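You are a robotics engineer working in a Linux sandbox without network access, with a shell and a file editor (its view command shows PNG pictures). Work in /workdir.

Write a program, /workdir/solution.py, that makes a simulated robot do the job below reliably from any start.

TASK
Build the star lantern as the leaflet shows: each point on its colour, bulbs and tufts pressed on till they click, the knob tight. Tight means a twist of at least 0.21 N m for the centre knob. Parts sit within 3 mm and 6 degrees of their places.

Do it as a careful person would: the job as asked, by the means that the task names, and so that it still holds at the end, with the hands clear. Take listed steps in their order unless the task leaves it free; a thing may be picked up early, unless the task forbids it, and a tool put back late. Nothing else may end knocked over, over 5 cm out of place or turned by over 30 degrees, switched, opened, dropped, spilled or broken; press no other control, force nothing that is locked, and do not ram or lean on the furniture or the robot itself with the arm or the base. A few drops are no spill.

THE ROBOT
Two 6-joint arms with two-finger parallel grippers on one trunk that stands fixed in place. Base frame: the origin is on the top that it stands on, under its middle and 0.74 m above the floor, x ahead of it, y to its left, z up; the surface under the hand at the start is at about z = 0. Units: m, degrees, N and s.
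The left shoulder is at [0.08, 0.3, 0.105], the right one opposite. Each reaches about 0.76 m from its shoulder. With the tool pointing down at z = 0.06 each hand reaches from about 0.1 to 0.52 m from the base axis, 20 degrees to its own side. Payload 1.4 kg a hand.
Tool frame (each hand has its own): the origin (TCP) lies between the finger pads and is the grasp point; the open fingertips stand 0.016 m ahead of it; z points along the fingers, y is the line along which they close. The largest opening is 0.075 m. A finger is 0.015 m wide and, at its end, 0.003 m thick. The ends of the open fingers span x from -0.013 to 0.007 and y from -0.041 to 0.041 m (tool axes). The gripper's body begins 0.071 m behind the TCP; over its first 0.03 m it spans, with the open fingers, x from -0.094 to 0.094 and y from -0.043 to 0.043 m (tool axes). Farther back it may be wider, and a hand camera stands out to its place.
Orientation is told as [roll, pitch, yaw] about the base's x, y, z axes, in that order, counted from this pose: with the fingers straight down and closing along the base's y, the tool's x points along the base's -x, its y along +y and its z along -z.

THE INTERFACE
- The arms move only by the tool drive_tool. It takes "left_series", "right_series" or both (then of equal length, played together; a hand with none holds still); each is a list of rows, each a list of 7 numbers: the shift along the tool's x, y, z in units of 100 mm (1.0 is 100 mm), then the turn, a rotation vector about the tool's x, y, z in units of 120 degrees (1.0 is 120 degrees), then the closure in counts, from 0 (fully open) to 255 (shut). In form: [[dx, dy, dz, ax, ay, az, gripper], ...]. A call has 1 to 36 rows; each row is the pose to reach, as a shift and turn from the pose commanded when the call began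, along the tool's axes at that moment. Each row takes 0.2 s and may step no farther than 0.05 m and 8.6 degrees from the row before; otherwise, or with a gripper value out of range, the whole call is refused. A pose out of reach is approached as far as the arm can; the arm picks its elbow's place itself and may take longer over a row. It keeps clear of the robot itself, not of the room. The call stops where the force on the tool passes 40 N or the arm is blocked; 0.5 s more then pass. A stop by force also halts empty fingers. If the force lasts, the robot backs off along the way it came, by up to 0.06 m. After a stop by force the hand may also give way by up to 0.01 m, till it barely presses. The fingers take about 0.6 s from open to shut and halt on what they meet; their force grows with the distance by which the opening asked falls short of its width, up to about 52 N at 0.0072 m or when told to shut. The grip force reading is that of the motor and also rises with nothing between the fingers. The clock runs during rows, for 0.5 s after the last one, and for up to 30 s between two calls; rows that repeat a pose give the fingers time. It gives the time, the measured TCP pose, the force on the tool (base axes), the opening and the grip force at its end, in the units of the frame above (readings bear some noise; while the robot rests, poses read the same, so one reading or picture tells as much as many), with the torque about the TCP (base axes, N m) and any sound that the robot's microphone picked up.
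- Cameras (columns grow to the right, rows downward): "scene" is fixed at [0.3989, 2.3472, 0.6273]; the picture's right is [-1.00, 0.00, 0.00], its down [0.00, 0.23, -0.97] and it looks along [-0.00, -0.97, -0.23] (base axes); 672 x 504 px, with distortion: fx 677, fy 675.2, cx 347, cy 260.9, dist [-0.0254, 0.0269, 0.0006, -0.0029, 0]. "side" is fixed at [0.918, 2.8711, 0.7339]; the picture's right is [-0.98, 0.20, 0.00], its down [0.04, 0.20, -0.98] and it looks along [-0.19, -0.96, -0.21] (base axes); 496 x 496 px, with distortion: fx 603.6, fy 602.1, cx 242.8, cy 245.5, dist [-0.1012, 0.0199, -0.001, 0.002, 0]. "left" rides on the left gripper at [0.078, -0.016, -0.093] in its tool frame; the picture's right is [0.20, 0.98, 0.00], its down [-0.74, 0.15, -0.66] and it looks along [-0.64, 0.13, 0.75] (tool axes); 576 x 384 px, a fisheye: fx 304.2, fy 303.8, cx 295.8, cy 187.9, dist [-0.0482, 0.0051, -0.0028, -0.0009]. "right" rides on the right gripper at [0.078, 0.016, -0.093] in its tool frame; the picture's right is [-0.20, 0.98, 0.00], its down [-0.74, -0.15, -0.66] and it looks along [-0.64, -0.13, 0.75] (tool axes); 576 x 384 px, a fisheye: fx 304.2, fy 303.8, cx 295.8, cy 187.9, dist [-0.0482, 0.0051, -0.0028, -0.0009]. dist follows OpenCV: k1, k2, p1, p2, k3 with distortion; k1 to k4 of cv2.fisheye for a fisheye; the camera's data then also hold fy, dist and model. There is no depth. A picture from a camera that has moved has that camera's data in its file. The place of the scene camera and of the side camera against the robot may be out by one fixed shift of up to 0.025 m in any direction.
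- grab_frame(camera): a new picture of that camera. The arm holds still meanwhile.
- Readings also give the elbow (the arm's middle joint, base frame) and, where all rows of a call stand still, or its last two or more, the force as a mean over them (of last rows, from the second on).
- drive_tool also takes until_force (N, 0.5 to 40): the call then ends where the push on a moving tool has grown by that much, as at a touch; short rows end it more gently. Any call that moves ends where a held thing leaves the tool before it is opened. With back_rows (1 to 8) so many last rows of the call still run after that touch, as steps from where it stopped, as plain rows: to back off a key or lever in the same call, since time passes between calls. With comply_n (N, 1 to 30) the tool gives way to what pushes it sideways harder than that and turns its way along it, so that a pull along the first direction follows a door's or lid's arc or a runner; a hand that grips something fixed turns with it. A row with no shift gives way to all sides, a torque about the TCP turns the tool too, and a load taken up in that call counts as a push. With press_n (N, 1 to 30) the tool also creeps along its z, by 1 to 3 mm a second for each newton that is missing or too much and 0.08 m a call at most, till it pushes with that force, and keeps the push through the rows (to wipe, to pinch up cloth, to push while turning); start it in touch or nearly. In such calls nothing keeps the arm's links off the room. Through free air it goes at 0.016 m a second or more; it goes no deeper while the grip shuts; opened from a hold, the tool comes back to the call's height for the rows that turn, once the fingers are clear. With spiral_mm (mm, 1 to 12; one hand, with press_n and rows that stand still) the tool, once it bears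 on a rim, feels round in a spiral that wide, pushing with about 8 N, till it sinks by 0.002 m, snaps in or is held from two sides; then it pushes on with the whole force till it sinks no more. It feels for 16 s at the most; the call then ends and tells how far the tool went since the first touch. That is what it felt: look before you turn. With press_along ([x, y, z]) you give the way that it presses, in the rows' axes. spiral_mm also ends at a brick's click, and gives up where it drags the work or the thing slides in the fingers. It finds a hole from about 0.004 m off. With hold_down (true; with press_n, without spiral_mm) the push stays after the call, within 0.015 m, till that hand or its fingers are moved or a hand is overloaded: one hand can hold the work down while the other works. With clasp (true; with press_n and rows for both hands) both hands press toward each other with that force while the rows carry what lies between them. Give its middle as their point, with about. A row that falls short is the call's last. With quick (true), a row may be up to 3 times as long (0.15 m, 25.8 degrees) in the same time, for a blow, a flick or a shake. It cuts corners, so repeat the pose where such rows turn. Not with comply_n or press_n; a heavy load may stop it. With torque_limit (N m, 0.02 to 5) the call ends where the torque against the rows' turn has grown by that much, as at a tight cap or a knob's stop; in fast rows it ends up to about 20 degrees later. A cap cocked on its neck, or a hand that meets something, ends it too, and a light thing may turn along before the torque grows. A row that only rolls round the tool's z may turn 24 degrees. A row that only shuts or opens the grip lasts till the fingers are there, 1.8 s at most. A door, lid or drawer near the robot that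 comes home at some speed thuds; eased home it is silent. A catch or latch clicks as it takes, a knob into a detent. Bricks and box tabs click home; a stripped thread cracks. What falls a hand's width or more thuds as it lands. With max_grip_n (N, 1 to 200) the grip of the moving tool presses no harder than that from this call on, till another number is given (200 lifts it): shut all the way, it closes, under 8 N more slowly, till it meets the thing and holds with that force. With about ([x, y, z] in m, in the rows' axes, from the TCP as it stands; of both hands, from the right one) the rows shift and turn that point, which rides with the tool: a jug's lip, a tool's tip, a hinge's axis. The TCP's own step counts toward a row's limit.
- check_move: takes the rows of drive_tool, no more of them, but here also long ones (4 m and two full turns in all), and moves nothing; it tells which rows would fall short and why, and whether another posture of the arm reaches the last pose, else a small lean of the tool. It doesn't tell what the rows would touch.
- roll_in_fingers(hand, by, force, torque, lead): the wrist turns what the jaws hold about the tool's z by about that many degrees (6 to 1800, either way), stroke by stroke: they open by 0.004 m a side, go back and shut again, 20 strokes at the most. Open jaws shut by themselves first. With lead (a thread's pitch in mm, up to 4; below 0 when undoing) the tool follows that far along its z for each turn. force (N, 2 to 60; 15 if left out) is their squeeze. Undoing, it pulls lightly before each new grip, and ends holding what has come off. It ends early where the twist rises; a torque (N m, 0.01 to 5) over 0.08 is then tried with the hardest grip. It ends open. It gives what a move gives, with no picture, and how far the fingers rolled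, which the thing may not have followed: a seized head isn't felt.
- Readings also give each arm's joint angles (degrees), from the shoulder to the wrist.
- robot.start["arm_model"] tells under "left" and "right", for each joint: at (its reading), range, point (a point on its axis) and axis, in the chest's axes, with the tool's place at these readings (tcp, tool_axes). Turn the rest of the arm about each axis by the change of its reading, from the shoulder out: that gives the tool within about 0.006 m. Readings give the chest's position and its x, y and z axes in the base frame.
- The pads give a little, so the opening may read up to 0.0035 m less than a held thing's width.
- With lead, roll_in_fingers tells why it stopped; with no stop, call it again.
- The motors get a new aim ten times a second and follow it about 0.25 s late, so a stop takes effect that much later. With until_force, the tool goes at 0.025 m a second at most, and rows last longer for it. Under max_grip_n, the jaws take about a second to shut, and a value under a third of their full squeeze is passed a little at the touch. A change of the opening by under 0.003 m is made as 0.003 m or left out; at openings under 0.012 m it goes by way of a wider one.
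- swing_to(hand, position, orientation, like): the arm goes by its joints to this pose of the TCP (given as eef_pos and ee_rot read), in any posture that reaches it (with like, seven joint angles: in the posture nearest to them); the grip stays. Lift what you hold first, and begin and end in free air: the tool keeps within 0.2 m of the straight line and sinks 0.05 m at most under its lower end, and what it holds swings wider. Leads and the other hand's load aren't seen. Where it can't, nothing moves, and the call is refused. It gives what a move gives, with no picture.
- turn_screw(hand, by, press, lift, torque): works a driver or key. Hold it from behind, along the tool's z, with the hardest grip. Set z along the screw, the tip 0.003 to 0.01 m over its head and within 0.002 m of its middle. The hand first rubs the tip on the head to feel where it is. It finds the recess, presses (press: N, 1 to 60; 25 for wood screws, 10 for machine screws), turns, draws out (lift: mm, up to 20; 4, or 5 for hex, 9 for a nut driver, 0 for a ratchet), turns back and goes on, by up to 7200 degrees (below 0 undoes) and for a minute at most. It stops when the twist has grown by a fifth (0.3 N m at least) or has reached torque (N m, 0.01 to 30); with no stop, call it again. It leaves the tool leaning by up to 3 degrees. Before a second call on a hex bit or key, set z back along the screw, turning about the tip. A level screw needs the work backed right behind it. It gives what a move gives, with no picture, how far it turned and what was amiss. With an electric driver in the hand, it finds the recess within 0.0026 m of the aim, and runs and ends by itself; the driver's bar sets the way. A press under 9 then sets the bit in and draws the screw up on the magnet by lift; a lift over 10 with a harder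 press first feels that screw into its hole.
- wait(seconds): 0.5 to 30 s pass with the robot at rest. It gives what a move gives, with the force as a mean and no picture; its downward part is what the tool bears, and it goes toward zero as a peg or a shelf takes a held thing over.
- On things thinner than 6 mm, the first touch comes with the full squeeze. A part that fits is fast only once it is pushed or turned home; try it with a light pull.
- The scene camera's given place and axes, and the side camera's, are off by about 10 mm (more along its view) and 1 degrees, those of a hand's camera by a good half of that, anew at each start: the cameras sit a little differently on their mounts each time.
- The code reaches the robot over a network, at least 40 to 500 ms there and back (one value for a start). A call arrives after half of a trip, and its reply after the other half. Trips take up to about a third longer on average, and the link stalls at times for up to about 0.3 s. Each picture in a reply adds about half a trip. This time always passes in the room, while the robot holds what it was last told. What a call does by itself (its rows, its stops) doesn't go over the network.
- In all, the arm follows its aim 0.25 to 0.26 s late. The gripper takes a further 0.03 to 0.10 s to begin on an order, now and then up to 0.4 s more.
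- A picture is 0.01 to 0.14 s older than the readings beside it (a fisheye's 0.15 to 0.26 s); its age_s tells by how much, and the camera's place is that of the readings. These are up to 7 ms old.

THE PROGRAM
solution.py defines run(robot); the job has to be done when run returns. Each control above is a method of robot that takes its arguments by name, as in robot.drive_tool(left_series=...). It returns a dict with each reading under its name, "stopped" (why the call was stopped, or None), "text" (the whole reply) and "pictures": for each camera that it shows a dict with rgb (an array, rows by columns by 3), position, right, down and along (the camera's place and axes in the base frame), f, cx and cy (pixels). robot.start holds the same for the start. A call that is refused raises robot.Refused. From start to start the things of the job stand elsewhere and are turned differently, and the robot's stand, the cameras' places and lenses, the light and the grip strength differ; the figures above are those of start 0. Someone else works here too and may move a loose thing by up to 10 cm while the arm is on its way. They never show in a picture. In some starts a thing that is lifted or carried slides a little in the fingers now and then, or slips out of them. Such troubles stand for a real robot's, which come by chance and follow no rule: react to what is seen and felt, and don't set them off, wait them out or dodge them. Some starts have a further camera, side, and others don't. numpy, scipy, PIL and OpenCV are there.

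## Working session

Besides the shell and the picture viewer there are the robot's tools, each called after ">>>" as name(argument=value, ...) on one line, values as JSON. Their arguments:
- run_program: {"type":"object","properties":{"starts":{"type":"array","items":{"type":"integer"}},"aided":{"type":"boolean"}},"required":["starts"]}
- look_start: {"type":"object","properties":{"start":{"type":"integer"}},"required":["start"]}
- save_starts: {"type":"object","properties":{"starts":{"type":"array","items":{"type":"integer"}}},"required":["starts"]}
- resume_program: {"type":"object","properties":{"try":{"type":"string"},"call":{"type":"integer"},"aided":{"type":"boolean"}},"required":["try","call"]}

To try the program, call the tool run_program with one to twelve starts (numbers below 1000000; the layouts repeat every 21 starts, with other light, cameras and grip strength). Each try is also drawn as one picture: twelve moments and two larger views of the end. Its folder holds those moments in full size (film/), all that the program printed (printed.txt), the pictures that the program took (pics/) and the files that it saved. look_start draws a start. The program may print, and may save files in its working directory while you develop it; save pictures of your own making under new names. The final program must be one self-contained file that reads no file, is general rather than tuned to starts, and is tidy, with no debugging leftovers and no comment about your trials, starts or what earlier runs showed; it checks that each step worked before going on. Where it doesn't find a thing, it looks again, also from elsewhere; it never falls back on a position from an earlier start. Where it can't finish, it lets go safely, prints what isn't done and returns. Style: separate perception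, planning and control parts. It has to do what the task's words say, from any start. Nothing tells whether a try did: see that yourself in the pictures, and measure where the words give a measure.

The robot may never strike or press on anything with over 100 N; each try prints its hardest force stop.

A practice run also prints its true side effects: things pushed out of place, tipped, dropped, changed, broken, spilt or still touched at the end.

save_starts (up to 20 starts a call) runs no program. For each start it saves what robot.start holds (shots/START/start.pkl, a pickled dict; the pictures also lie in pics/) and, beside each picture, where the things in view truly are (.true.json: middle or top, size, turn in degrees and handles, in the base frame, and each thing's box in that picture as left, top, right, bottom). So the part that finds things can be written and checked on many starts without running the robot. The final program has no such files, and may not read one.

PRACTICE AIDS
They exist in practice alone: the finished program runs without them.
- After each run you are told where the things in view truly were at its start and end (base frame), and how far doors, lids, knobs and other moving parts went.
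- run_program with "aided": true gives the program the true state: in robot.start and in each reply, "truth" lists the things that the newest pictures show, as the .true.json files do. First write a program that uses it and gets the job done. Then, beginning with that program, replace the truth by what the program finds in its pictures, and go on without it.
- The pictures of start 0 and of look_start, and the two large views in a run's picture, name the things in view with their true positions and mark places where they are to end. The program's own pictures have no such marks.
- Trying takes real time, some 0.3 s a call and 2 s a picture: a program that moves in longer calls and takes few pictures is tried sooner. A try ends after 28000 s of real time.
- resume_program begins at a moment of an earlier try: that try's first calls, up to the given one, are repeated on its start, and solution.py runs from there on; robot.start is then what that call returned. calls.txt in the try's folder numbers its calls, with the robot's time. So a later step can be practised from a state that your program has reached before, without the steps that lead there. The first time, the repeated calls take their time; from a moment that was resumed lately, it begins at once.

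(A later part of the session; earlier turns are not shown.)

```bash
cd /workdir; cat parts/10_geometry.py parts/20_shapes.py parts/30_vision.py
```

```text
import itertools
from contextlib import suppress
from dataclasses import dataclass
from functools import cached_property, partial

import cv2
import numpy as np
from scipy.sparse.csgraph import dijkstra
from scipy.spatial import ConvexHull
from scipy.spatial.transform import Rotation

# =============================================================================
# Geometry and kinematics (metres, radians; poses are 4 x 4 matrices)
# =============================================================================

MM = 1e-3
DEG = np.pi / 180
UP = np.array([0.0, 0.0, 1.0])


def unit(v):
    return v / (np.linalg.norm(v, axis=-1, keepdims=True) + 1e-12)


def wrap(angle):
    return (angle + np.pi) % (2 * np.pi) - np.pi


def turn(axis, angle):
    """Rotation matrices about the x (0), y (1) or z (2) axis."""
    angle = np.asarray(angle, float)
    i, j = (axis + 1) % 3, (axis + 2) % 3
    rot = np.zeros(angle.shape + (3, 3))
    rot[..., axis, axis] = 1
    rot[..., i, i] = rot[..., j, j] = np.cos(angle)
    rot[..., j, i] = np.sin(angle)
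    rot[..., i, j] = -np.sin(angle)
    return rot


def pose(place=(0, 0, 0), rot=np.eye(3)):
    place, rot = np.asarray(place, float), np.asarray(rot, float)
    out = np.zeros(np.broadcast_shapes(place.shape[:-1], rot.shape[:-2]) + (4, 4))
    out[..., :3, :3], out[..., :3, 3], out[..., 3, 3] = rot, place, 1
    return out


def flat_pose(x, y, yaw=0.0, z=0.0):
    return pose(np.stack(np.broadcast_arrays(x, y, z), -1), turn(2, yaw))


def inverse(a):
    rot = np.swapaxes(a[..., :3, :3], -1, -2)
    return pose(-(rot @ a[..., :3, 3:])[..., 0], rot)


def apply(a, points):
    """Points (n x 3) carried by one pose or by a stack of poses."""
    return points @ np.swapaxes(a[..., :3, :3], -1, -2) + a[..., None, :3, 3]


def shifted(a, shift):
    return pose(a[..., :3, 3] + shift, a[..., :3, :3])


def nudged(a, twist):
    """A pose shifted and turned about its own origin, along its parent's axes."""
    return pose(a[:3, 3] + twist[:3], Rotation.from_rotvec(twist[3:]).as_matrix() @ a[:3, :3])


def difference(a, b):
    """The twist that nudges pose b into pose a."""
    return np.r_[a[:3, 3] - b[:3, 3], Rotation.from_matrix(a[:3, :3] @ b[:3, :3].T).as_rotvec()]


def yaw_of(a):
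    return np.arctan2(a[..., 1, 0], a[..., 0, 0])


def bearing(v):
    return np.arctan2(v[..., 1], v[..., 0])


def lean_of(a):
    return np.arccos(np.clip(a[2, 2], -1, 1))


DOWN = np.diag([-1.0, 1.0, -1.0])


def tool_turn(heading, pitch, roll=0.0):
    """Tool axes for fingers that lean from straight down by pitch toward heading."""
    return turn(2, heading) @ turn(1, -np.asarray(pitch)) @ turn(2, roll) @ DOWN


class Chain:
    """Kinematics of one arm. Joint values count in the sense of the link axes."""

    LIFT, UPPER, FORE = np.array([0.02, 0, 0]), np.array([0, 0, 0.264]), np.array([-0.06, 0, 0.245])
    WRIST, TOOL = np.array([0, 0, 0.074]), np.array([0.044, 0, 0.1663])
    AXES, RESERVE = (2, 1, 1, 1, 0, 2), np.array([1, 1, 1, 3.5, 1, 1]) * DEG

    def __init__(self, side):
        self.side = side
        self.base = np.array([0.06, 0.3 * side, 0.105])
        self.sense = np.array([-side, 1, 1, 1, -side, -side])
        ends = np.array([[-148, -88, 2, -88, -88, -118], [173, 118, 175, 88, 88, 118]]) * DEG * self.sense
        self.low, self.high = ends.min(0), ends.max(0)

    def links(self, q):
        """Places of shoulder, elbow, two wrist joints and tool; axes of the six links."""
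        rots = list(itertools.accumulate((turn(a, q[..., i]) for i, a in enumerate(self.AXES)), np.matmul))
        steps = [rots[0] @ self.LIFT, rots[1] @ self.UPPER, rots[2] @ self.FORE, rots[3] @ self.WRIST, rots[5] @ self.TOOL]
        return self.base + np.cumsum(steps, axis=0), rots

    def tool(self, q):
        places, rots = self.links(q)
        return pose(places[-1], rots[-1])

    def jacobian(self, q, point=None):
        """Twist of a point that rides with the tool, per unit of each joint."""
        places, rots = self.links(q)
        axes = np.array([rot[:, a] for rot, a in zip(rots, self.AXES)])
        pivots = np.vstack([self.base, places[:4], places[3]])
        return np.vstack([np.cross(axes, (places[4] if point is None else point) - pivots).T, axes.T])

    def solve(self, tool, offset=0.0):
        """Joint values for tool poses, and the angle left to the nearest limit of motors that read less by offset."""
        rot = tool[..., :3, :3]
        wrist = tool[..., :3, 3] - rot @ self.TOOL - self.base
        q1 = bearing(wrist)
        rest = turn(2, -q1) @ rot
        total = np.arctan2(rest[..., 0, 2], rest[..., 2, 2]) % (2 * np.pi)
        r = np.hypot(wrist[..., 0], wrist[..., 1]) - self.LIFT[0] - self.WRIST[2] * np.sin(total)
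        z = wrist[..., 2] - self.WRIST[2] * np.cos(total)
        a, b = self.UPPER[2], np.linalg.norm(self.FORE)
        bend = np.arccos(np.clip((r * r + z * z - a * a - b * b) / (2 * a * b), -1, 1))
        q2 = np.arctan2(r, z) - np.arctan2(b * np.sin(bend), a + b * np.cos(bend))
        q3 = bend + np.arctan2(-self.FORE[0], self.FORE[2])
        q5 = -np.arcsin(np.clip(rest[..., 1, 2], -1, 1))
        q = np.stack([q1, q2, q3, wrap(total - q2 - q3), q5, np.arctan2(rest[..., 1, 0], rest[..., 1, 1])], -1)
        return q, np.minimum((np.minimum(q - offset - self.low, self.high - q + offset) - self.RESERVE).min(-1), bend / 3 - DEG)


CHAINS = {"left": Chain(1), "right": Chain(-1)}


# =============================================================================
# Models of the parts and of the hand
# =============================================================================

COLOURS = ("wood", "white", "red", "yellow", "green", "blue", "dark")
ARM_COLOURS = ("red", "white", "blue", "green", "yellow")


def circle(radius, z=0.0, count=24, centre=(0, 0)):
    a = np.arange(count) * 2 * np.pi / count
    return np.c_[centre[0] + radius * np.cos(a), centre[1] + radius * np.sin(a), np.full(count, z)]


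def lathe(profile, centre=(0, 0), count=24):
    """Points of a turned body; profile and centre are given in millimetres."""
    return np.vstack([circle(r, z, count, centre) for r, z in profile]) * MM


def level(outline, z):
    return np.c_[outline, np.full(len(outline), z)] * MM


def prism(outline, low, high):
    return np.vstack([level(outline, low), level(outline, high)])


def along(corners, spacing, closed=True):
    """Evenly spaced points on a polyline, and its direction at each."""
    corners = np.vstack([corners, corners[:1]]) if closed else np.asarray(corners)
    steps = np.diff(corners, axis=0)
    ends = np.r_[0, np.cumsum(np.linalg.norm(steps, axis=1))]
    count = max(int(ends[-1] / spacing), 1)
    at = (np.arange(count) + 0.5) * ends[-1] / count
    i = np.searchsorted(ends, at) - 1
    return corners[i] + unit(steps[i]) * (at - ends[i])[:, None], unit(steps[i])


def half_spaces(cloud):
    """The faces of a convex cloud as rows (normal, offset), negative inside."""
    return np.unique(ConvexHull(cloud).equations.round(6), axis=0)


def outline(cloud, eye):
    """The corners of a convex cloud's silhouette, anticlockwise as the eye sees it."""
    rays = cloud - eye
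    ahead = unit(rays.mean(0))
    across = unit(np.cross(ahead, np.roll(ahead, 1) * [1, -1, 1] + 0.01))
    flat = rays @ np.c_[across, np.cross(across, ahead)] / (rays @ ahead)[:, None]
    return cloud[cv2.convexHull((flat * 1000).astype(np.float32), returnPoints=False)[:, 0]]


def footprint(cloud, spacing):
    """Points round a convex cloud's outline on the table."""
    return along(outline(cloud * [1, 1, 0], UP), spacing)[0]


class Shape:
    """What a thing looks like and what room it takes, in its own axes.

    crispness is the share of its edges that a picture has to bear out;
    rests are the poses in which it may lie over the origin once it has fallen over.
    """

    def __init__(self, spacing, round_about_z=False, crispness=0.55):
        self.spacing, self.round, self.crispness = spacing * MM, round_about_z, crispness
        self.bodies, self.faces, self.rounds, self.lines, self.spots, self.halo, self.rests = ([] for _ in range(7))

    def solid(self, cloud):
        self.bodies.append(cloud)
        self.faces.append(half_spaces(cloud))

    def turned(self, profile, colour, centre=(0, 0), rims=()):
        """Adds a convex turned body that is seen by its silhouette and its rims."""
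        self.solid(lathe(profile, centre, 8))
        self.rounds.append((lathe(profile, centre, 32), colour))
        for rim in rims:
            self.line(lathe([rim], centre, 32), spacing=3 * MM)

    def line(self, corners, colour=None, closed=True, spacing=None):
        """Adds an edge; with a colour, that colour lies on its left."""
        self.lines.append((*along(corners, spacing or self.spacing, closed), colour))

    def paint(self, points, colour):
        self.spots.append((np.asarray(points), colour))

    def surround(self, points):
        """Adds places that show bare wood while the thing stands by itself."""
        self.halo.append((points, "wood"))

    def topple(self, tilt, side=0.0):
        """Adds a rest in which the shape is tilted toward the side with that bearing."""
        rot = turn(1, tilt) @ turn(2, -side)
        low, high = np.percentile(np.vstack(self.bodies) @ rot.T, (0, 100), axis=0)
        self.rests.append(pose(-np.r_[(low + high)[:2] / 2, low[2]], rot))

    @cached_property
    def corners(self):
        return np.vstack(self.bodies)

    @cached_property
    def radius(self):
        return np.hypot(*self.corners.T[:2]).max()

    @cached_property
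    def extent(self):
        return np.linalg.norm(self.corners, axis=1).max()

    @cached_property
    def height(self):
        return self.corners[:, 2].max()

    def edges(self, eye):
        """Points, directions and inner colours of all edges, as seen from eye."""
        found = self.lines + [(*along(outline(cloud, eye), min(self.spacing, 3 * MM)), c) for cloud, c in self.rounds]
        inner = [np.full(len(p), COLOURS.index(c) if c else -1) for p, _, c in found]
        return np.vstack([f[0] for f in found]), np.vstack([f[1] for f in found]), np.concatenate(inner)


def spun(points, angle):
    return np.asarray(points, float) @ turn(2, angle)[:2, :2].T


SOCKET_AT, STUD_AT = 66.0, 135.0
PLATE = [(137.2, 0), (57.4, 34.6), (26.4, 12.1), (26.4, -12.1), (57.4, -34.6)]


def frame_shape():
    """The star frame: origin under its post, x toward the red plate."""
    shape = Shape(6, crispness=0.62)
    for k, colour in enumerate(ARM_COLOURS):
        a = k * 72 * DEG
        plate, ray = spun(PLATE, a), spun([(60, -43.6), (157.1, 0), (60, 43.6), (0, 0)], a)
        shape.solid(prism(ray, 0, 6))
        shape.solid(prism(plate, 6, 12))
        shape.line(level(plate, 12), colour)
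        shape.line(level(plate, 6))
        shape.line(level(ray[:3], 6), "white", closed=False)
        shape.line(level(ray[:3], 0), closed=False)
        shape.paint(level(spun([(38, 0), (55, 22), (55, -22), (80, 15), (80, -15), (95, 0), (115, 0)], a), 12), colour)
        socket, stud = spun((SOCKET_AT, 0), a), spun((STUD_AT, 0), a + 36 * DEG)
        shape.turned([(8.8, 12), (8.8, 24)], None, socket, rims=[(5.25, 24)])
        shape.turned([(9, 0), (9, 11.5)], None, stud)
        shape.turned([(2.5, 11.5), (2.5, 22)], None, stud)
        spoke = spun([(80, -5), (124, -5), (124, 5), (80, 5)], a + 36 * DEG)
        shape.line(level(spoke[:2], 5), "white", closed=False)
        shape.line(level(spoke[2:], 5), "white", closed=False)
        shape.paint(level(spun([(70, 0), (90, 0), (110, 0)], a + 36 * DEG), 5), "white")
        shape.surround(level(spun([(112, -22), (112, 22)], a + 36 * DEG), 0))
    shape.turned([(14, 6), (14, 20)], None)
    shape.turned([(3.75, 20), (3.75, 78)], None)
    return shape


def around(angle, radius, height):
    """A place on the frame, facing outward."""
    return pose(rot=turn(2, angle * DEG)) @ pose(np.array([radius, 0, height]) * MM)


SEATS = {"bulb": [around(72 * k, SOCKET_AT, 14) for k in range(5)],
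         "tuft": [around(72 * k + 36, STUD_AT, 11.5) for k in range(5)],
         "rosette": [around(0, 0, 53.8)], "knob": [around(0, 0, 70.8)],
         **{f"{colour} point": [around(72 * k, SOCKET_AT, 6)] for k, colour in enumerate(ARM_COLOURS)}}
POINT = [(80.8, 0), (-10.0, 39.1), (-44.0, 14.5), (-44.0, -14.5), (-10.0, -39.1)]
POINT_TOP = 47.8


def point_shape(colour):
    """A star point: origin under its grip, x toward its tip."""
    shape = Shape(4, crispness=0.68)
    shape.solid(prism(POINT, 0, POINT_TOP))
    shape.rounds.append((prism(POINT, 0, POINT_TOP), colour))
    shape.line(level(POINT, POINT_TOP))
    shape.turned([(7.85, POINT_TOP), (7.85, 58.6), (5.2, 63.4)], None)
    shape.paint(along(level(np.array(POINT) * 0.75, POINT_TOP), 12 * MM)[0], colour)
    shape.paint(along(level(POINT, POINT_TOP * 0.25), 20 * MM)[0], colour)
    for side in np.roll(POINT, -1, axis=0) - POINT:
        shape.topple(90 * DEG, bearing(side) - 90 * DEG)
    return shape


def bulb_shape():
    """A bulb: origin at the end of its stem."""
    shape = Shape(2, True)
    shape.turned([(8.9, 10), (9, 27.4), (7.2, 30.6), (3.5, 32.6)], "white")
    shape.solid(lathe([(5, 0), (5, 10)], count=8))
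    shape.paint(lathe([(9, 18), (9, 25), (5, 31.5)], count=6), "white")
    shape.topple(90 * DEG)
    return shape


def tuft_shape():
    shape = Shape(2.5, True)
    shape.turned([(12.5, 0.85), (14, 18.7), (11.1, 25.8), (2, 29.8)], "yellow")
    shape.paint(lathe([(13, 6), (13.7, 14), (11.5, 24), (5, 27.7)], count=6), "yellow")
    shape.topple(90 * DEG)
    shape.topple(180 * DEG)
    return shape


def knob_shape():
    shape = Shape(2.5, True)
    shape.turned([(14.9, 0), (14.9, 8)], "yellow")
    shape.turned([(14.9, 8), (14.9, 15), (7.9, 21.5)], "red")
    shape.paint(lathe([(12, 17.7), (5, 21.5)], count=8), "red")
    shape.paint(lathe([(14.9, 4), (10, 0)], count=8), "yellow")
    shape.topple(90 * DEG)
    shape.topple(180 * DEG)
    return shape


def rosette_shape():
    shape = Shape(3, True)
    shape.solid(lathe([(44, 0), (44, 5.5)], count=12))
    shape.line(lathe([(26.8, 5.5)], count=48), "red")
    shape.turned([(13.85, 5.5), (13.85, 17)], "yellow", rims=[(4.35, 17)])
    shape.paint(lathe([(34, 5.5)], count=12), "white")
    shape.paint(lathe([(21, 5.5)], count=12), "red")
    shape.paint(lathe([(9, 17)], count=4), "yellow")
    return shape


def leaflet_shape():
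    """The leaflet with the wall behind it: origin in the middle of its front edge, x toward the wall."""
    shape = Shape(8)
    shape.solid(np.array([(x, y, z) for x, z in ((0, 0), (96, 265), (193, 0)) for y in (-210, 210)]) * MM)
    shape.solid(np.array(list(itertools.product((205, 300), (-1500, 1500), (0, 900)))) * MM)
    shape.line(np.array([(96, 210, 265), (0, 210, 0), (0, -210, 0), (96, -210, 265)]) * MM, "white", closed=False)
    shape.paint(along(np.array([(40, 200, 110), (4, 200, 11), (4, -200, 11), (40, -200, 110)]) * MM, 20 * MM, False)[0], "white")
    shape.surround(along(level([(20, 230), (-18, 230), (-18, -230), (20, -230)], 0), 20 * MM, False)[0])
    return shape


def block_shape():
    shape = Shape(4)
    shape.solid(prism(list(itertools.product((-105, 105), (-17, 17))), 0, 16))
    return shape


# One finger as (x, distance outward from its pad, z) in the tool's axes.
FINGER = {"tip": (8.7, -0.35, 13.8), "nail": (6.6, 3.2, 13.0), "waist": (6.7, 7.55, -12.2), "heel": (6.7, 24.4, -52.4),
          "tip_back": (-7.0, -0.3, 13.5), "root_back": (-53.6, 2.4, -39.5), "root": (5.9, 3.1, -53.4)}
FINGER_SOLIDS = (
    [(8.7, -0.3, 13.8), (-7, -0.3, 13.5), (6.6, 3.2, 13), (-7, 3.2, 13), (7, 7.6, -12), (7.6, 1, -12), (-29.5, 1, -12), (-29.5, 6, -12)],
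    [(7, 7.6, -12), (7.6, 1, -12), (-29.5, 1, -12), (-29.5, 6, -12), (7, 25, -53), (6, 3, -53), (-66, 3, -53), (-66, 25, -53)],
    list(itertools.product((8, -92), (3, 25), (-53, -72))),
)
PALM = np.array(list(itertools.product((10, -94), (-45, 45), (-59, -100)))) * MM


def hand_shape(opening, camera_y=0.0):
    """The fingers at an opening, with the edges that the hand's own camera sees."""
    shape = Shape(3)
    for side in (-1, 1):
        def place(points):
            return (np.array(points) * MM + [0, opening / 2, 0]) * [1, side, 1]
        for cloud in FINGER_SOLIDS:
            shape.solid(place(cloud))
        gap = opening / 2 - side * camera_y
        inner = ["root_back", "tip_back"] if gap > 0.012 else ["root"] if gap < -0.006 else []
        corners = place([FINGER[name] for name in inner + ["tip", "nail", "waist", "heel"]])
        shape.line(corners[::-side], "dark", closed=False)
    shape.solid(PALM)
    return shape


# =============================================================================
# Perception: single pictures
# =============================================================================

WOOD = np.array([0.25, -0.39, 4.9])
# A colour is a product of ramps over (log red/green, log blue/green, log green, raw brightness):
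# their weights, the value where the ramp is 0 and the value where it is 1.
COLOUR_RULES = {
    "wood": [((1, 0, 0, 0), 0.14, 0.2), ((1, 0.6, 0, 0), 0.18, 0.1), ((0.9, 1, 0, 0), -0.32, -0.24), ((0, 0, 1, 0), 3.8, 4.2)],
    "white": [((1, 0, 0, 0), 0.2, 0.13), ((1, 0, 0, 0), -0.16, -0.08), ((0, 1, 0, 0), -0.58, -0.44),
              ((0, 1, 0, 0), 0.14, 0.06), ((0, 0, 1, 0), 4.2, 4.6)],
    "red": [((1, 0.6, 0, 0), 0.14, 0.3), ((1, 0, 0, 0), 0.1, 0.25)],
    "yellow": [((0.9, 1, 0, 0), -0.22, -0.37), ((1, 0, 0, 0), -0.1, 0)],
    "green": [((1, 0, 0, 0), -0.08, -0.22), ((0, 1, 0, 0), -0.08, -0.22)],
    "blue": [((0, 1, 0, 0), 0.03, 0.13), ((-0.3, 1, 0, 0), 0, 0.1), ((0, 0, 0, 1), 40, 60)],
    "dark": [((0, 0, 0, 1), 115, 45)],
}


class Picture:
    """One fisheye picture: its lens, its colours and the search for edges."""

    def __init__(self, data):
        self.focal = np.array([data["f"], data["fy"]])
        self.centre = np.array([data["cx"], data["cy"]])
        self.k = np.r_[data["dist"][::-1], 1]
        self.image = cv2.GaussianBlur(np.asarray(data["rgb"], np.float32), (0, 0), 0.7)
        self.size = np.array(self.image.shape[1::-1])

    def project(self, points):
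        """Pixels of points given in the camera's axes."""
        r = np.hypot(points[..., 0], points[..., 1]) + 1e-12
        angle = np.minimum(np.arctan2(r, points[..., 2]), 1.5)
        return points[..., :2] * (angle * np.polyval(self.k, angle ** 2) / r)[..., None] * self.focal + self.centre

    def inside(self, pixels, border=4):
        within = np.all((pixels > border) & (pixels < self.size - 1 - border), axis=-1)
        return within & (np.linalg.norm((pixels - self.centre) / self.focal, axis=-1) < 0.96)

    @staticmethod
    def sample(image, pixels):
        flat = pixels.reshape(-1, 2).astype(np.float32)
        grid = np.resize(flat, (len(flat) // 1024 + 1, 1024, 2))
        values = cv2.remap(image, grid, None, cv2.INTER_LINEAR, borderMode=cv2.BORDER_REPLICATE)
        return values.reshape(grid.shape[0] * 1024, -1)[:len(flat)].reshape(pixels.shape[:-1] + image.shape[2:])

    def tints(self):
        """Log colour ratios and brightness, balanced on the table's wood."""
        red, green, blue = cv2.split(np.log(self.image + 8))
        tints = cv2.merge([red - green, blue - green, green])
        some, wood = tints[::4, ::4].reshape(-1, 3), WOOD
        for _ in range(4):
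            near = some[(np.linalg.norm(some[:, :2] - wood[:2], axis=1) < 0.15) & (some[:, 2] > 4)]
            wood = np.median(near, axis=0) if len(near) > 300 else wood
        return tints + (WOOD - wood).astype(np.float32)

    @cached_property
    def colours(self):
        """For each name in COLOURS, how much every pixel has of it (0 to 1)."""
        tints = np.dstack([self.tints(), self.image.max(2)])
        return np.array([np.prod([np.clip((tints @ np.float32(w) - zero) / (full - zero), 0, 1)
                                  for w, zero, full in COLOUR_RULES[name]], axis=0) for name in COLOURS])

    def find_edges(self, pixels, normals, reach, inner=None):
        """Distance along each normal to the best edge within reach, and its strength (0 to 1).

        With inner colours the edge is where that colour ends, else where the picture changes.
        """
        offsets = np.arange(-reach - 3, reach + 3.01, 0.5)
        rays = pixels[:, None] + normals[:, None] * offsets[:, None]
        if inner is None:
            side = (normals[:, ::-1] * [-1, 1])[:, None]
            values = sum(self.sample(self.image, rays + s * side) for s in (-1, 0, 1)) / 3
            change = np.linalg.norm(values[:, 6:-4] - values[:, 4:-6], axis=2) / 30
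        else:
            values = np.zeros(rays.shape[:2])
            for c in np.unique(inner):
                values[inner == c] = self.sample(self.colours[c], rays[inner == c])
            change = sum(values[:, 5 - s:-5 - s] - np.roll(values, -s, axis=1)[:, 5:-5] for s in (1, 3, 5)) / 2.4
        offsets = offsets[6:-6]
        before, middle, after = change[:, :-2], change[:, 1:-1], change[:, 2:]
        peaks = middle * (middle >= before) * (middle > after)
        best = np.arange(len(pixels)), (peaks * np.exp(-(offsets / reach) ** 2)).argmax(1)
        bend = np.minimum(before[best] - 2 * middle[best] + after[best], -1e-6)
        return offsets[best[1]] + np.clip((before[best] - after[best]) / bend / 4, -0.5, 0.5), np.clip(peaks[best], 0, 1)


def image_edges(picture, points, directions):
    """Pixels and outward normals of edge points in camera axes, and the normals' pull on the points."""
    pixels = picture.project(points)
    slopes = np.stack([picture.project(points + step) - pixels for step in np.eye(3) * 1e-5], -1) * 1e5
    tangents = unit(np.einsum("nij,nj->ni", slopes, directions))
    normals = tangents[:, ::-1] * [-1, 1]
    return pixels, normals, np.einsum("ni,nij->nj", normals, slopes)


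def hidden(points, eye, faces):
    """Which points have one of these convex bodies between them and the eye."""
    out = np.zeros(len(points), bool)
    for body in faces:
        depth = -0.3 * MM - body[:, 3] - points @ body[:, :3].T
        rate = (eye - points) @ body[:, :3].T
        at = depth / np.where(np.abs(rate) < 1e-9, 1e-9, rate)
        out |= np.where(rate < 0, at, 0).max(1).clip(0) < np.where(rate >= 0, at, 1).min(1).clip(None, 1)
    return out
```

```bash
cd /workdir; cat parts/40_world.py
```

```text
# =============================================================================
# Perception: fitting models to pictures
# =============================================================================

class Fit:
    """A shape's pose in one picture, refined from a guess by its edges.

    start is the guess in the camera's axes, spread the covariance of its twist,
    and covered tells for points in the camera's axes whether something hides them.
    """

    def __init__(self, picture, shape, start, spread, covered, blur):
        self.picture, self.shape, self.start, self.covered = picture, shape, start, covered
        self.spread = spread + blur
        doubt, results = self.doubt(), []
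        for approach in (self.as_guessed, self.by_outline, self.by_colour):
            self.twist, self.info, self.pull = np.zeros(6), np.zeros((6, 6)), np.zeros(6)
            self.count = self.match = 0
            approach(doubt)
            for reach in (2.5, 2.0):
                self.refine(reach)
            self.tint = agreement(picture, shape, self.pose, covered)
            strain = self.twist @ np.linalg.solve(self.spread, self.twist)
            results.append((self.good + self.match - 0.004 * strain, dict(vars(self))))
            if self.good and self.match > 0.82:
                break
        vars(self).update(max(results, key=lambda result: result[0])[1])
        soften = np.linalg.inv(np.eye(6) + self.info @ blur)
        self.info, self.pull = soften @ self.info, soften @ self.pull

    @property
    def pose(self):
        return nudged(self.start, self.twist)

    @property
    def good(self):
        sharp = self.count >= 25 and self.match > 0.75
        return (self.count >= np.clip(150 * self.shape.radius, 10, 24) and self.match > self.shape.crispness
                and self.tint > (0.18 if sharp else 0.55))

    def slopes(self, points, pulls):
        return np.c_[pulls, np.cross(points - self.start[:3, 3], pulls)]

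    def doubt(self):
        """How many pixels the guess may be off."""
        points = apply(self.start, self.shape.corners[::max(len(self.shape.corners) // 24, 1)])
        points = points[self.picture.inside(self.picture.project(points), -30)]
        worst = 0.0
        for direction in np.eye(3)[:2] if len(points) else ():
            slopes = self.slopes(points, image_edges(self.picture, points, np.tile(direction, (len(points), 1)))[2])
            worst = max(worst, np.einsum("ni,ij,nj->n", slopes, self.spread, slopes).mean())
        return np.clip(3 * np.sqrt(worst), 3, 60)

    def as_guessed(self, doubt):
        self.refine(min(doubt, 4))

    def by_outline(self, doubt):
        self.slide(doubt, with_edges=True)
        for reach in (7, 5, 3.5):
            self.refine(min(doubt, reach))

    def by_colour(self, doubt):
        reach = min(doubt, 8 if self.slide(doubt, with_edges=False) else 45)
        while reach > 2.5:
            self.refine(reach, by_colour=True)
            reach *= 0.65

    def slide(self, reach, with_edges):
        """Shifts the guess across the picture to where its colours, and its edges too, agree best."""
        picture = self.picture
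        points, colours = visible_spots(picture, self.shape, self.start, self.covered)
        if len(points) < 4:
            return False
        shifts = np.stack(np.meshgrid(*[np.linspace(-reach, reach, 2 * int(reach / 2) + 1)] * 2), -1).reshape(-1, 2)
        pixels = picture.project(points) + shifts[:, None]
        score = sum(picture.sample(picture.colours[c], pixels[:, colours == c]).sum(1) for c in np.unique(colours)) / len(points)
        rim, directions, _ = self.visible_edges()
        if with_edges and len(rim):
            stride = len(rim) // 150 + 1
            pixels, normals, _ = image_edges(picture, rim[::stride], directions[::stride])
            pixels = pixels + shifts[:, None]
            change = picture.sample(picture.image, pixels + 1.5 * normals) - picture.sample(picture.image, pixels - 1.5 * normals)
            score += np.minimum(np.linalg.norm(change, axis=-1) / 45, 1).mean(1)
        weights = np.exp(40 * score - 40 * score.max() - 2 * (shifts ** 2).sum(1) / reach ** 2)
        best = np.linalg.norm(shifts - shifts[weights.argmax()], axis=1) < 6
        shift = np.average(shifts[best], axis=0, weights=weights[best])
        middle = np.tile(points.mean(0), (2, 1))
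        _, normals, pulls = image_edges(picture, middle, np.eye(3)[:2])
        slopes = self.slopes(middle, pulls)
        self.twist = self.spread @ slopes.T @ np.linalg.solve(slopes @ self.spread @ slopes.T + np.eye(2), normals @ shift)
        return True

    def visible_edges(self):
        """Points and directions in the camera's axes, and inner colours, of the edges that should show."""
        now = self.pose
        eye = inverse(now)[:3, 3]
        points, directions, inner = self.shape.edges(eye)
        keep = self.picture.inside(self.picture.project(apply(now, points)))
        keep[keep] = ~hidden(points[keep], eye, self.shape.faces)
        keep[keep] = ~self.covered(apply(now, points[keep]))
        return apply(now, points[keep]), directions[keep] @ now[:3, :3].T, inner[keep]

    def refine(self, reach, by_colour=False):
        points, directions, inner = self.visible_edges()
        keep = (inner >= 0) | (not by_colour)
        if keep.sum() < 6:
            return
        picture, points = self.picture, points[keep]
        pixels, normals, pulls = image_edges(picture, points, directions[keep])
        offsets, strength = picture.find_edges(pixels, normals, reach, inner[keep] if by_colour else None)
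        slopes = self.slopes(points, pulls)
        offsets += slopes @ self.twist
        density = min(1, self.shape.spacing * picture.focal[0] / np.linalg.norm(points, axis=1).mean() / 4)
        for _ in range(5):
            miss = offsets - slopes @ self.twist
            weights = density * strength / (1 + (4 * miss / reach) ** 2) * min(1, 2.5 / reach)
            self.info, self.pull = slopes.T @ (slopes * weights[:, None]), slopes.T @ (weights * offsets)
            self.twist = np.linalg.solve(np.eye(6) + self.spread @ self.info, self.spread @ self.pull)
        self.count, self.match = len(miss), np.mean((np.abs(miss) < 1.2) & (strength > 0.2))
        self.pixels = pixels  # dev


def visible_spots(picture, shape, place, covered):
    """The shape's colour spots that should show, in the camera's axes, and their colours."""
    points = np.vstack([np.zeros((0, 3))] + [p for p, _ in shape.spots])
    colours = np.array([COLOURS.index(c) for p, c in shape.spots for _ in p], int)
    eye = inverse(place)[:3, 3]
    keep = picture.inside(picture.project(apply(place, points)))
    keep[keep] = ~hidden(points[keep] + 2 * MM * unit(eye - points[keep]), eye, shape.faces)
    keep[keep] = ~covered(apply(place, points[keep]))
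    return apply(place, points[keep]), colours[keep]


def agreement(picture, shape, place, covered):
    """How well a shape's colours show at a place in the camera's axes; middling if few of them are in view."""
    points, colours = visible_spots(picture, shape, place, covered)
    u, v = picture.project(points).round().astype(int).T
    return (picture.colours[colours, v, u].sum() + 2 * 0.7) / (len(points) + 2)


# =============================================================================
# Perception: one estimate of the arms' errors and of where things are
# =============================================================================

STIFFNESS = np.array([80.0, 80, 80, 10, 10, 10])
FLEX = np.array([0.03, 0.03, 0.03, 0.2, 0.2, 0.2]) * DEG
SLACK = np.array([0.26, 0.33, 0.33, 0.14, 0.16, 0.12]) * DEG
SLACK_TORQUE = np.array([0.5, 0.5, 0.5, 0.17, 0.17, 0.17])


def gravity(chain, q):
    """The torque that the arm's weight puts on each joint."""
    places, rots = chain.links(q)
    masses = [(1.24, (places[0] + places[1]) / 2), (0.85, places[1] + rots[2] @ [-0.054, 0, 0.12]),
              (0.46, places[2] + rots[3] @ [0, 0, 0.055]), (0.35, places[3] + rots[4] @ [0, 0, 0.036]),
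              (0.7, places[3] + rots[5] @ [0, 0, 0.09])]
    torque = np.zeros(6)
    for link, (mass, centre) in enumerate(masses, 2):
        torque[:link] -= 9.81 * mass * chain.jacobian(q, centre)[2, :link]
    return torque


def give(torque):
    """How far each link stays behind its motor under a motor torque."""
    return FLEX * torque + SLACK * np.tanh(torque / SLACK_TORQUE)


class Calibration:
    """How an arm's true links and camera differ from what its motors read."""

    BASE, OFFSET, GIVE, WOBBLE, MOUNT = slice(0, 6), slice(6, 12), slice(12, 18), slice(18, 24), slice(24, 30)
    SPREAD = np.r_[0.012, 0.006, 0.002, np.array([0.25, 0.2, 0.01, 0.7, 0.6, 1.0, 3.0, 2.0, 3.5]) * DEG, [0.3] * 6,
                   np.array([0.04, 0.03, 0.03, 0.05, 0.05, 0.05]) * DEG, 0.006, 0.004, 0.006, [0.45 * DEG] * 3]

    def __init__(self, chain):
        self.chain, side = chain, chain.side
        axes = np.array([[0.203 * side, 0.979, 0], [-0.7385, 0.153 * side, -0.6567], [-0.643, 0.133 * side, 0.754]])
        self.nominal = pose([0.078, -0.016 * side, -0.093], Rotation.from_matrix(axes.T).as_matrix())
        self.errors = np.zeros(30)
        self.errors[self.BASE] = 0, 0, -0.002, 0, -0.85 * DEG, 0

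    @property
    def base(self):
        return nudged(pose(self.chain.base), self.errors[self.BASE]) @ pose(-self.chain.base)

    @property
    def mount(self):
        return nudged(self.nominal, self.errors[self.MOUNT])

    def lead(self, lag):
        """Link angles less motor angles, while the links give by lag."""
        return self.errors[self.OFFSET] + self.errors[self.WOBBLE] - lag * (1 + self.errors[self.GIVE])

    def tool(self, angles):
        return self.base @ self.chain.tool(angles)

    def solve(self, tool):
        return self.chain.solve(inverse(self.base) @ tool, self.errors[self.OFFSET])

    def tool_slopes(self, motors, lag):
        """The tool's twist per unit of each error."""
        angles = motors + self.lead(lag)
        jacobian = self.chain.jacobian(angles)
        base = carry(self.chain.tool(angles)[:3, 3] - self.chain.base)
        return np.hstack([base, jacobian, -jacobian * lag, jacobian, np.zeros((6, 6))])


def carry(arm):
    """Carries a twist over to a point that lies arm away on the same body."""
    out = np.eye(6)
    out[:3, 3:] = np.cross(np.eye(3), arm).T
    return out


def both(rot):
    return np.kron(np.eye(2), rot)


class View:
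    """A picture together with the state of the arm that took it."""

    def __init__(self, hand, picture, motors, lag, opening):
        self.hand, self.picture, self.motors, self.lag, self.opening = hand, picture, motors, lag, opening
        self.mask = None


class Thing:
    """A part: its pose is in the base frame, or in the tool's axes while a hand holds it."""

    def __init__(self, kind, shape, colour=None):
        self.kind, self.shape, self.colour = kind, shape, colour
        self.name = f"{colour} {kind}" if colour else kind
        self.pose = self.home = self.holder = self.seat = self.slot = None
        self.mounted = []

    @property
    def landmarks(self):
        """The large pieces by which the thing is located."""
        return [self] + [part for part in self.mounted if part.kind == "point"]


# How far a picture's fit of a kind is trusted: across and along the view per metre of distance, and in turn.
BLUR = {"frame": (0.0004, 0.001, 0.03), "point": (0.002, 0.006, 0.5), "hand": (0.001, 0.004, 0.1),
        "leaflet": (0.02, 0.05, 3.0)}
SMALL_BLUR = (0.003, 0.05, 3.0)
PLAY = np.array([0.6 * MM, 0.6 * MM, 0.4 * MM, 0.2 * DEG, 0.2 * DEG, 0.7 * DEG])


def blur_of(kind, place):
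    across, depth, angle = BLUR.get(kind, SMALL_BLUR)
    at = place[:3, 3]
    blur = np.diag([across ** 2 * (at @ at)] * 3 + [(angle * DEG) ** 2] * 3)
    blur[:3, :3] += depth ** 2 * np.outer(at, at)
    return blur


class World:
    """A Kalman filter over both arms' errors and the poses of all things."""

    def __init__(self, things):
        self.things = things
        self.arms = {hand: Calibration(chain) for hand, chain in CHAINS.items()}
        self.slots = {hand: slice(30 * i, 30 * i + 30) for i, hand in enumerate(CHAINS)}
        for i, thing in enumerate(things):
            thing.slot = slice(60 + 6 * i, 66 + 6 * i)
        self.cov = np.diag(np.r_[Calibration.SPREAD, Calibration.SPREAD, np.zeros(6 * len(things))] ** 2)
        self.last_motors = {}

    def standing(self, but=None):
        """The things whose places are known, apart from those in a hand."""
        return [thing for thing in self.things if thing.pose is not None and not thing.holder and thing is not but]

    def put(self, thing, place, spread, holder=None):
        """Sets a thing's pose anew; spread holds the deviations of its twist."""
        thing.pose, thing.holder = place, holder
        self.cov[thing.slot] = self.cov[:, thing.slot] = 0
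        for part in thing.mounted:
            self.attach(part, thing, part.seat)
        self.loosen(thing, spread)

    def put_on(self, part, thing, seat, spread):
        """Sets a part's pose anew, given in a thing's axes."""
        part.pose, part.holder = thing.pose @ seat, None
        link = carry(part.pose[:3, 3] - thing.pose[:3, 3])
        self.cov[part.slot] = link @ self.cov[thing.slot]
        self.cov[:, part.slot] = self.cov[:, thing.slot] @ link.T
        self.loosen(part, spread)

    def attach(self, part, thing, seat):
        """Takes a part to be mounted on a thing from now on."""
        self.put_on(part, thing, seat, PLAY)
        part.seat = seat
        if part not in thing.mounted:
            thing.mounted.append(part)

    @staticmethod
    def forget(thing):
        for part in [thing] + thing.mounted:
            part.pose = part.holder = None

    def loosen(self, thing, spread):
        """Allows for a thing having moved, together with those that are mounted on it."""
        slopes = np.zeros((len(self.cov), 6))
        for part in [thing] + thing.mounted:
            slopes[part.slot] = carry(part.pose[:3, 3] - thing.pose[:3, 3]) * spread
        self.cov += slopes @ slopes.T

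    def snapshot(self):
        return self.cov.copy(), [arm.errors.copy() for arm in self.arms.values()], [thing.pose for thing in self.things]

    def restore(self, snapshot):
        self.cov, errors, poses = snapshot
        for arm, values in zip(self.arms.values(), errors):
            arm.errors = values
        for thing, place in zip(self.things, poses):
            thing.pose = place

    def tool(self, view):
        arm = self.arms[view.hand]
        return arm.tool(view.motors + arm.lead(view.lag))

    def camera(self, view):
        return self.tool(view) @ self.arms[view.hand].mount

    def relative(self, view, thing):
        """A thing's pose in the camera's axes, and its twist there per unit of the state."""
        arm, tool = self.arms[view.hand], self.tool(view)
        camera = tool @ arm.mount
        place = tool @ thing.pose if thing.holder else thing.pose
        slopes = np.zeros((6, len(self.cov)))
        own = slopes[:, self.slots[view.hand]]
        if not thing.holder:
            own -= carry(place[:3, 3] - tool[:3, 3]) @ arm.tool_slopes(view.motors, view.lag)
        own[:, arm.MOUNT] = -carry(place[:3, 3] - camera[:3, 3]) @ both(tool[:3, :3])
        if thing.slot:
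            slopes[:, thing.slot] = both(tool[:3, :3]) if thing.holder else np.eye(6)
        return inverse(camera) @ place, both(camera[:3, :3].T) @ slopes

    def correct(self, slopes, info, pull):
        spread = self.cov @ slopes.T
        gain = spread @ np.linalg.inv(np.eye(6) + info @ slopes @ spread)
        step = gain @ pull
        self.cov -= gain @ info @ spread.T
        self.cov = (self.cov + self.cov.T) / 2
        for hand, arm in self.arms.items():
            arm.errors += step[self.slots[hand]]
        for thing in self.things:
            if thing.pose is not None:
                thing.pose = nudged(thing.pose, step[thing.slot])

    def touch(self, view, part, thing, excess):
        """Takes in that a held part rests on a thing, where the estimate has it higher by excess."""
        (held, held_slopes), (place, slopes) = self.relative(view, part), self.relative(view, thing)
        up = np.r_[self.camera(view)[2, :3], 0, 0, 0] / (0.6 * MM)
        self.correct(held_slopes - carry(held[:3, 3] - place[:3, 3]) @ slopes, np.outer(up, up), -up * excess / (0.6 * MM))

    def follow(self, hand, motors):
        """Lets the short-lived part of an arm's error fade as its joints move on."""
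        kept = np.exp(-np.abs(motors - self.last_motors.get(hand, motors)).max() / (12 * DEG))
        self.last_motors[hand] = motors
        index = np.arange(len(self.cov))[self.slots[hand]][Calibration.WOBBLE]
        self.arms[hand].errors[Calibration.WOBBLE] *= kept
        self.cov[index] *= kept
        self.cov[:, index] *= kept
        self.cov[index, index] += (1 - kept ** 2) * Calibration.SPREAD[Calibration.WOBBLE] ** 2

    def hand_mask(self, view):
        """The pixels that the hand and its load fill."""
        if view.mask is not None:
            return view.mask
        mask = np.zeros(view.picture.image.shape[:2], np.uint8)
        mount = self.arms[view.hand].mount
        load = [apply(t.pose, body) for t in self.things if t.holder == view.hand for body in t.shape.bodies]
        for cloud in hand_shape(view.opening).bodies + load:
            rim = along(outline(cloud, mount[:3, 3]), 2 * MM)[0]
            cv2.fillPoly(mask, [view.picture.project(apply(inverse(mount), rim)).round().astype(np.int32)], 1)
        view.mask = cv2.dilate(mask, np.ones((7, 7), np.uint8))
        return view.mask

    def in_sight(self, view, points):
        """The pixels of points in the base frame, and whether they lie in the picture and off the hand."""
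        pixels = view.picture.project((points - self.camera(view)[:3, 3]) @ self.camera(view)[:3, :3])
        return pixels, view.picture.inside(pixels) & (view.picture.sample(self.hand_mask(view), pixels) == 0)

    def cover(self, view, thing):
        """A test for points in the camera's axes: does the hand or another thing hide them?"""
        to_camera, mount = inverse(self.camera(view)), inverse(self.arms[view.hand].mount)
        others = [(t.shape, to_camera @ t.pose) for t in self.standing(but=thing)]
        if thing.holder:
            others.append((hand_shape(view.opening), mount))

        def covered(points):
            out = np.zeros(len(points), bool)
            if not thing.holder:
                out = view.picture.sample(self.hand_mask(view), view.picture.project(points)) > 0
            rays, lengths = unit(points), np.linalg.norm(points, axis=1)
            for shape, place in others:
                at = place[:3, 3]
                near = np.linalg.norm(at - rays * np.minimum(rays @ at, lengths)[:, None], axis=1) < shape.extent
                if near.any():
                    back = inverse(place)
                    out[near] |= hidden(apply(back, points[near]), back[:3, 3], shape.faces)
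            return out
        return covered

    def fit(self, view, thing):
        place, slopes = self.relative(view, thing)
        spread = slopes @ self.cov @ slopes.T
        return Fit(view.picture, thing.shape, place, spread, self.cover(view, thing), blur_of(thing.kind, place)), slopes

    def fit_mount(self, view):
        """Finds the camera's place on the hand from the outline of the fingers."""
        for _ in range(2):
            hand = Thing("hand", hand_shape(view.opening, self.arms[view.hand].mount[1, 3]))
            hand.pose, hand.holder, hand.shape.faces = pose(), view.hand, []
            place, slopes = self.relative(view, hand)
            fit = Fit(view.picture, hand.shape, place, slopes @ self.cov @ slopes.T,
                      lambda points: np.zeros(len(points), bool), blur_of("hand", place))
            self.correct(slopes, fit.info, fit.pull)
        return fit
```

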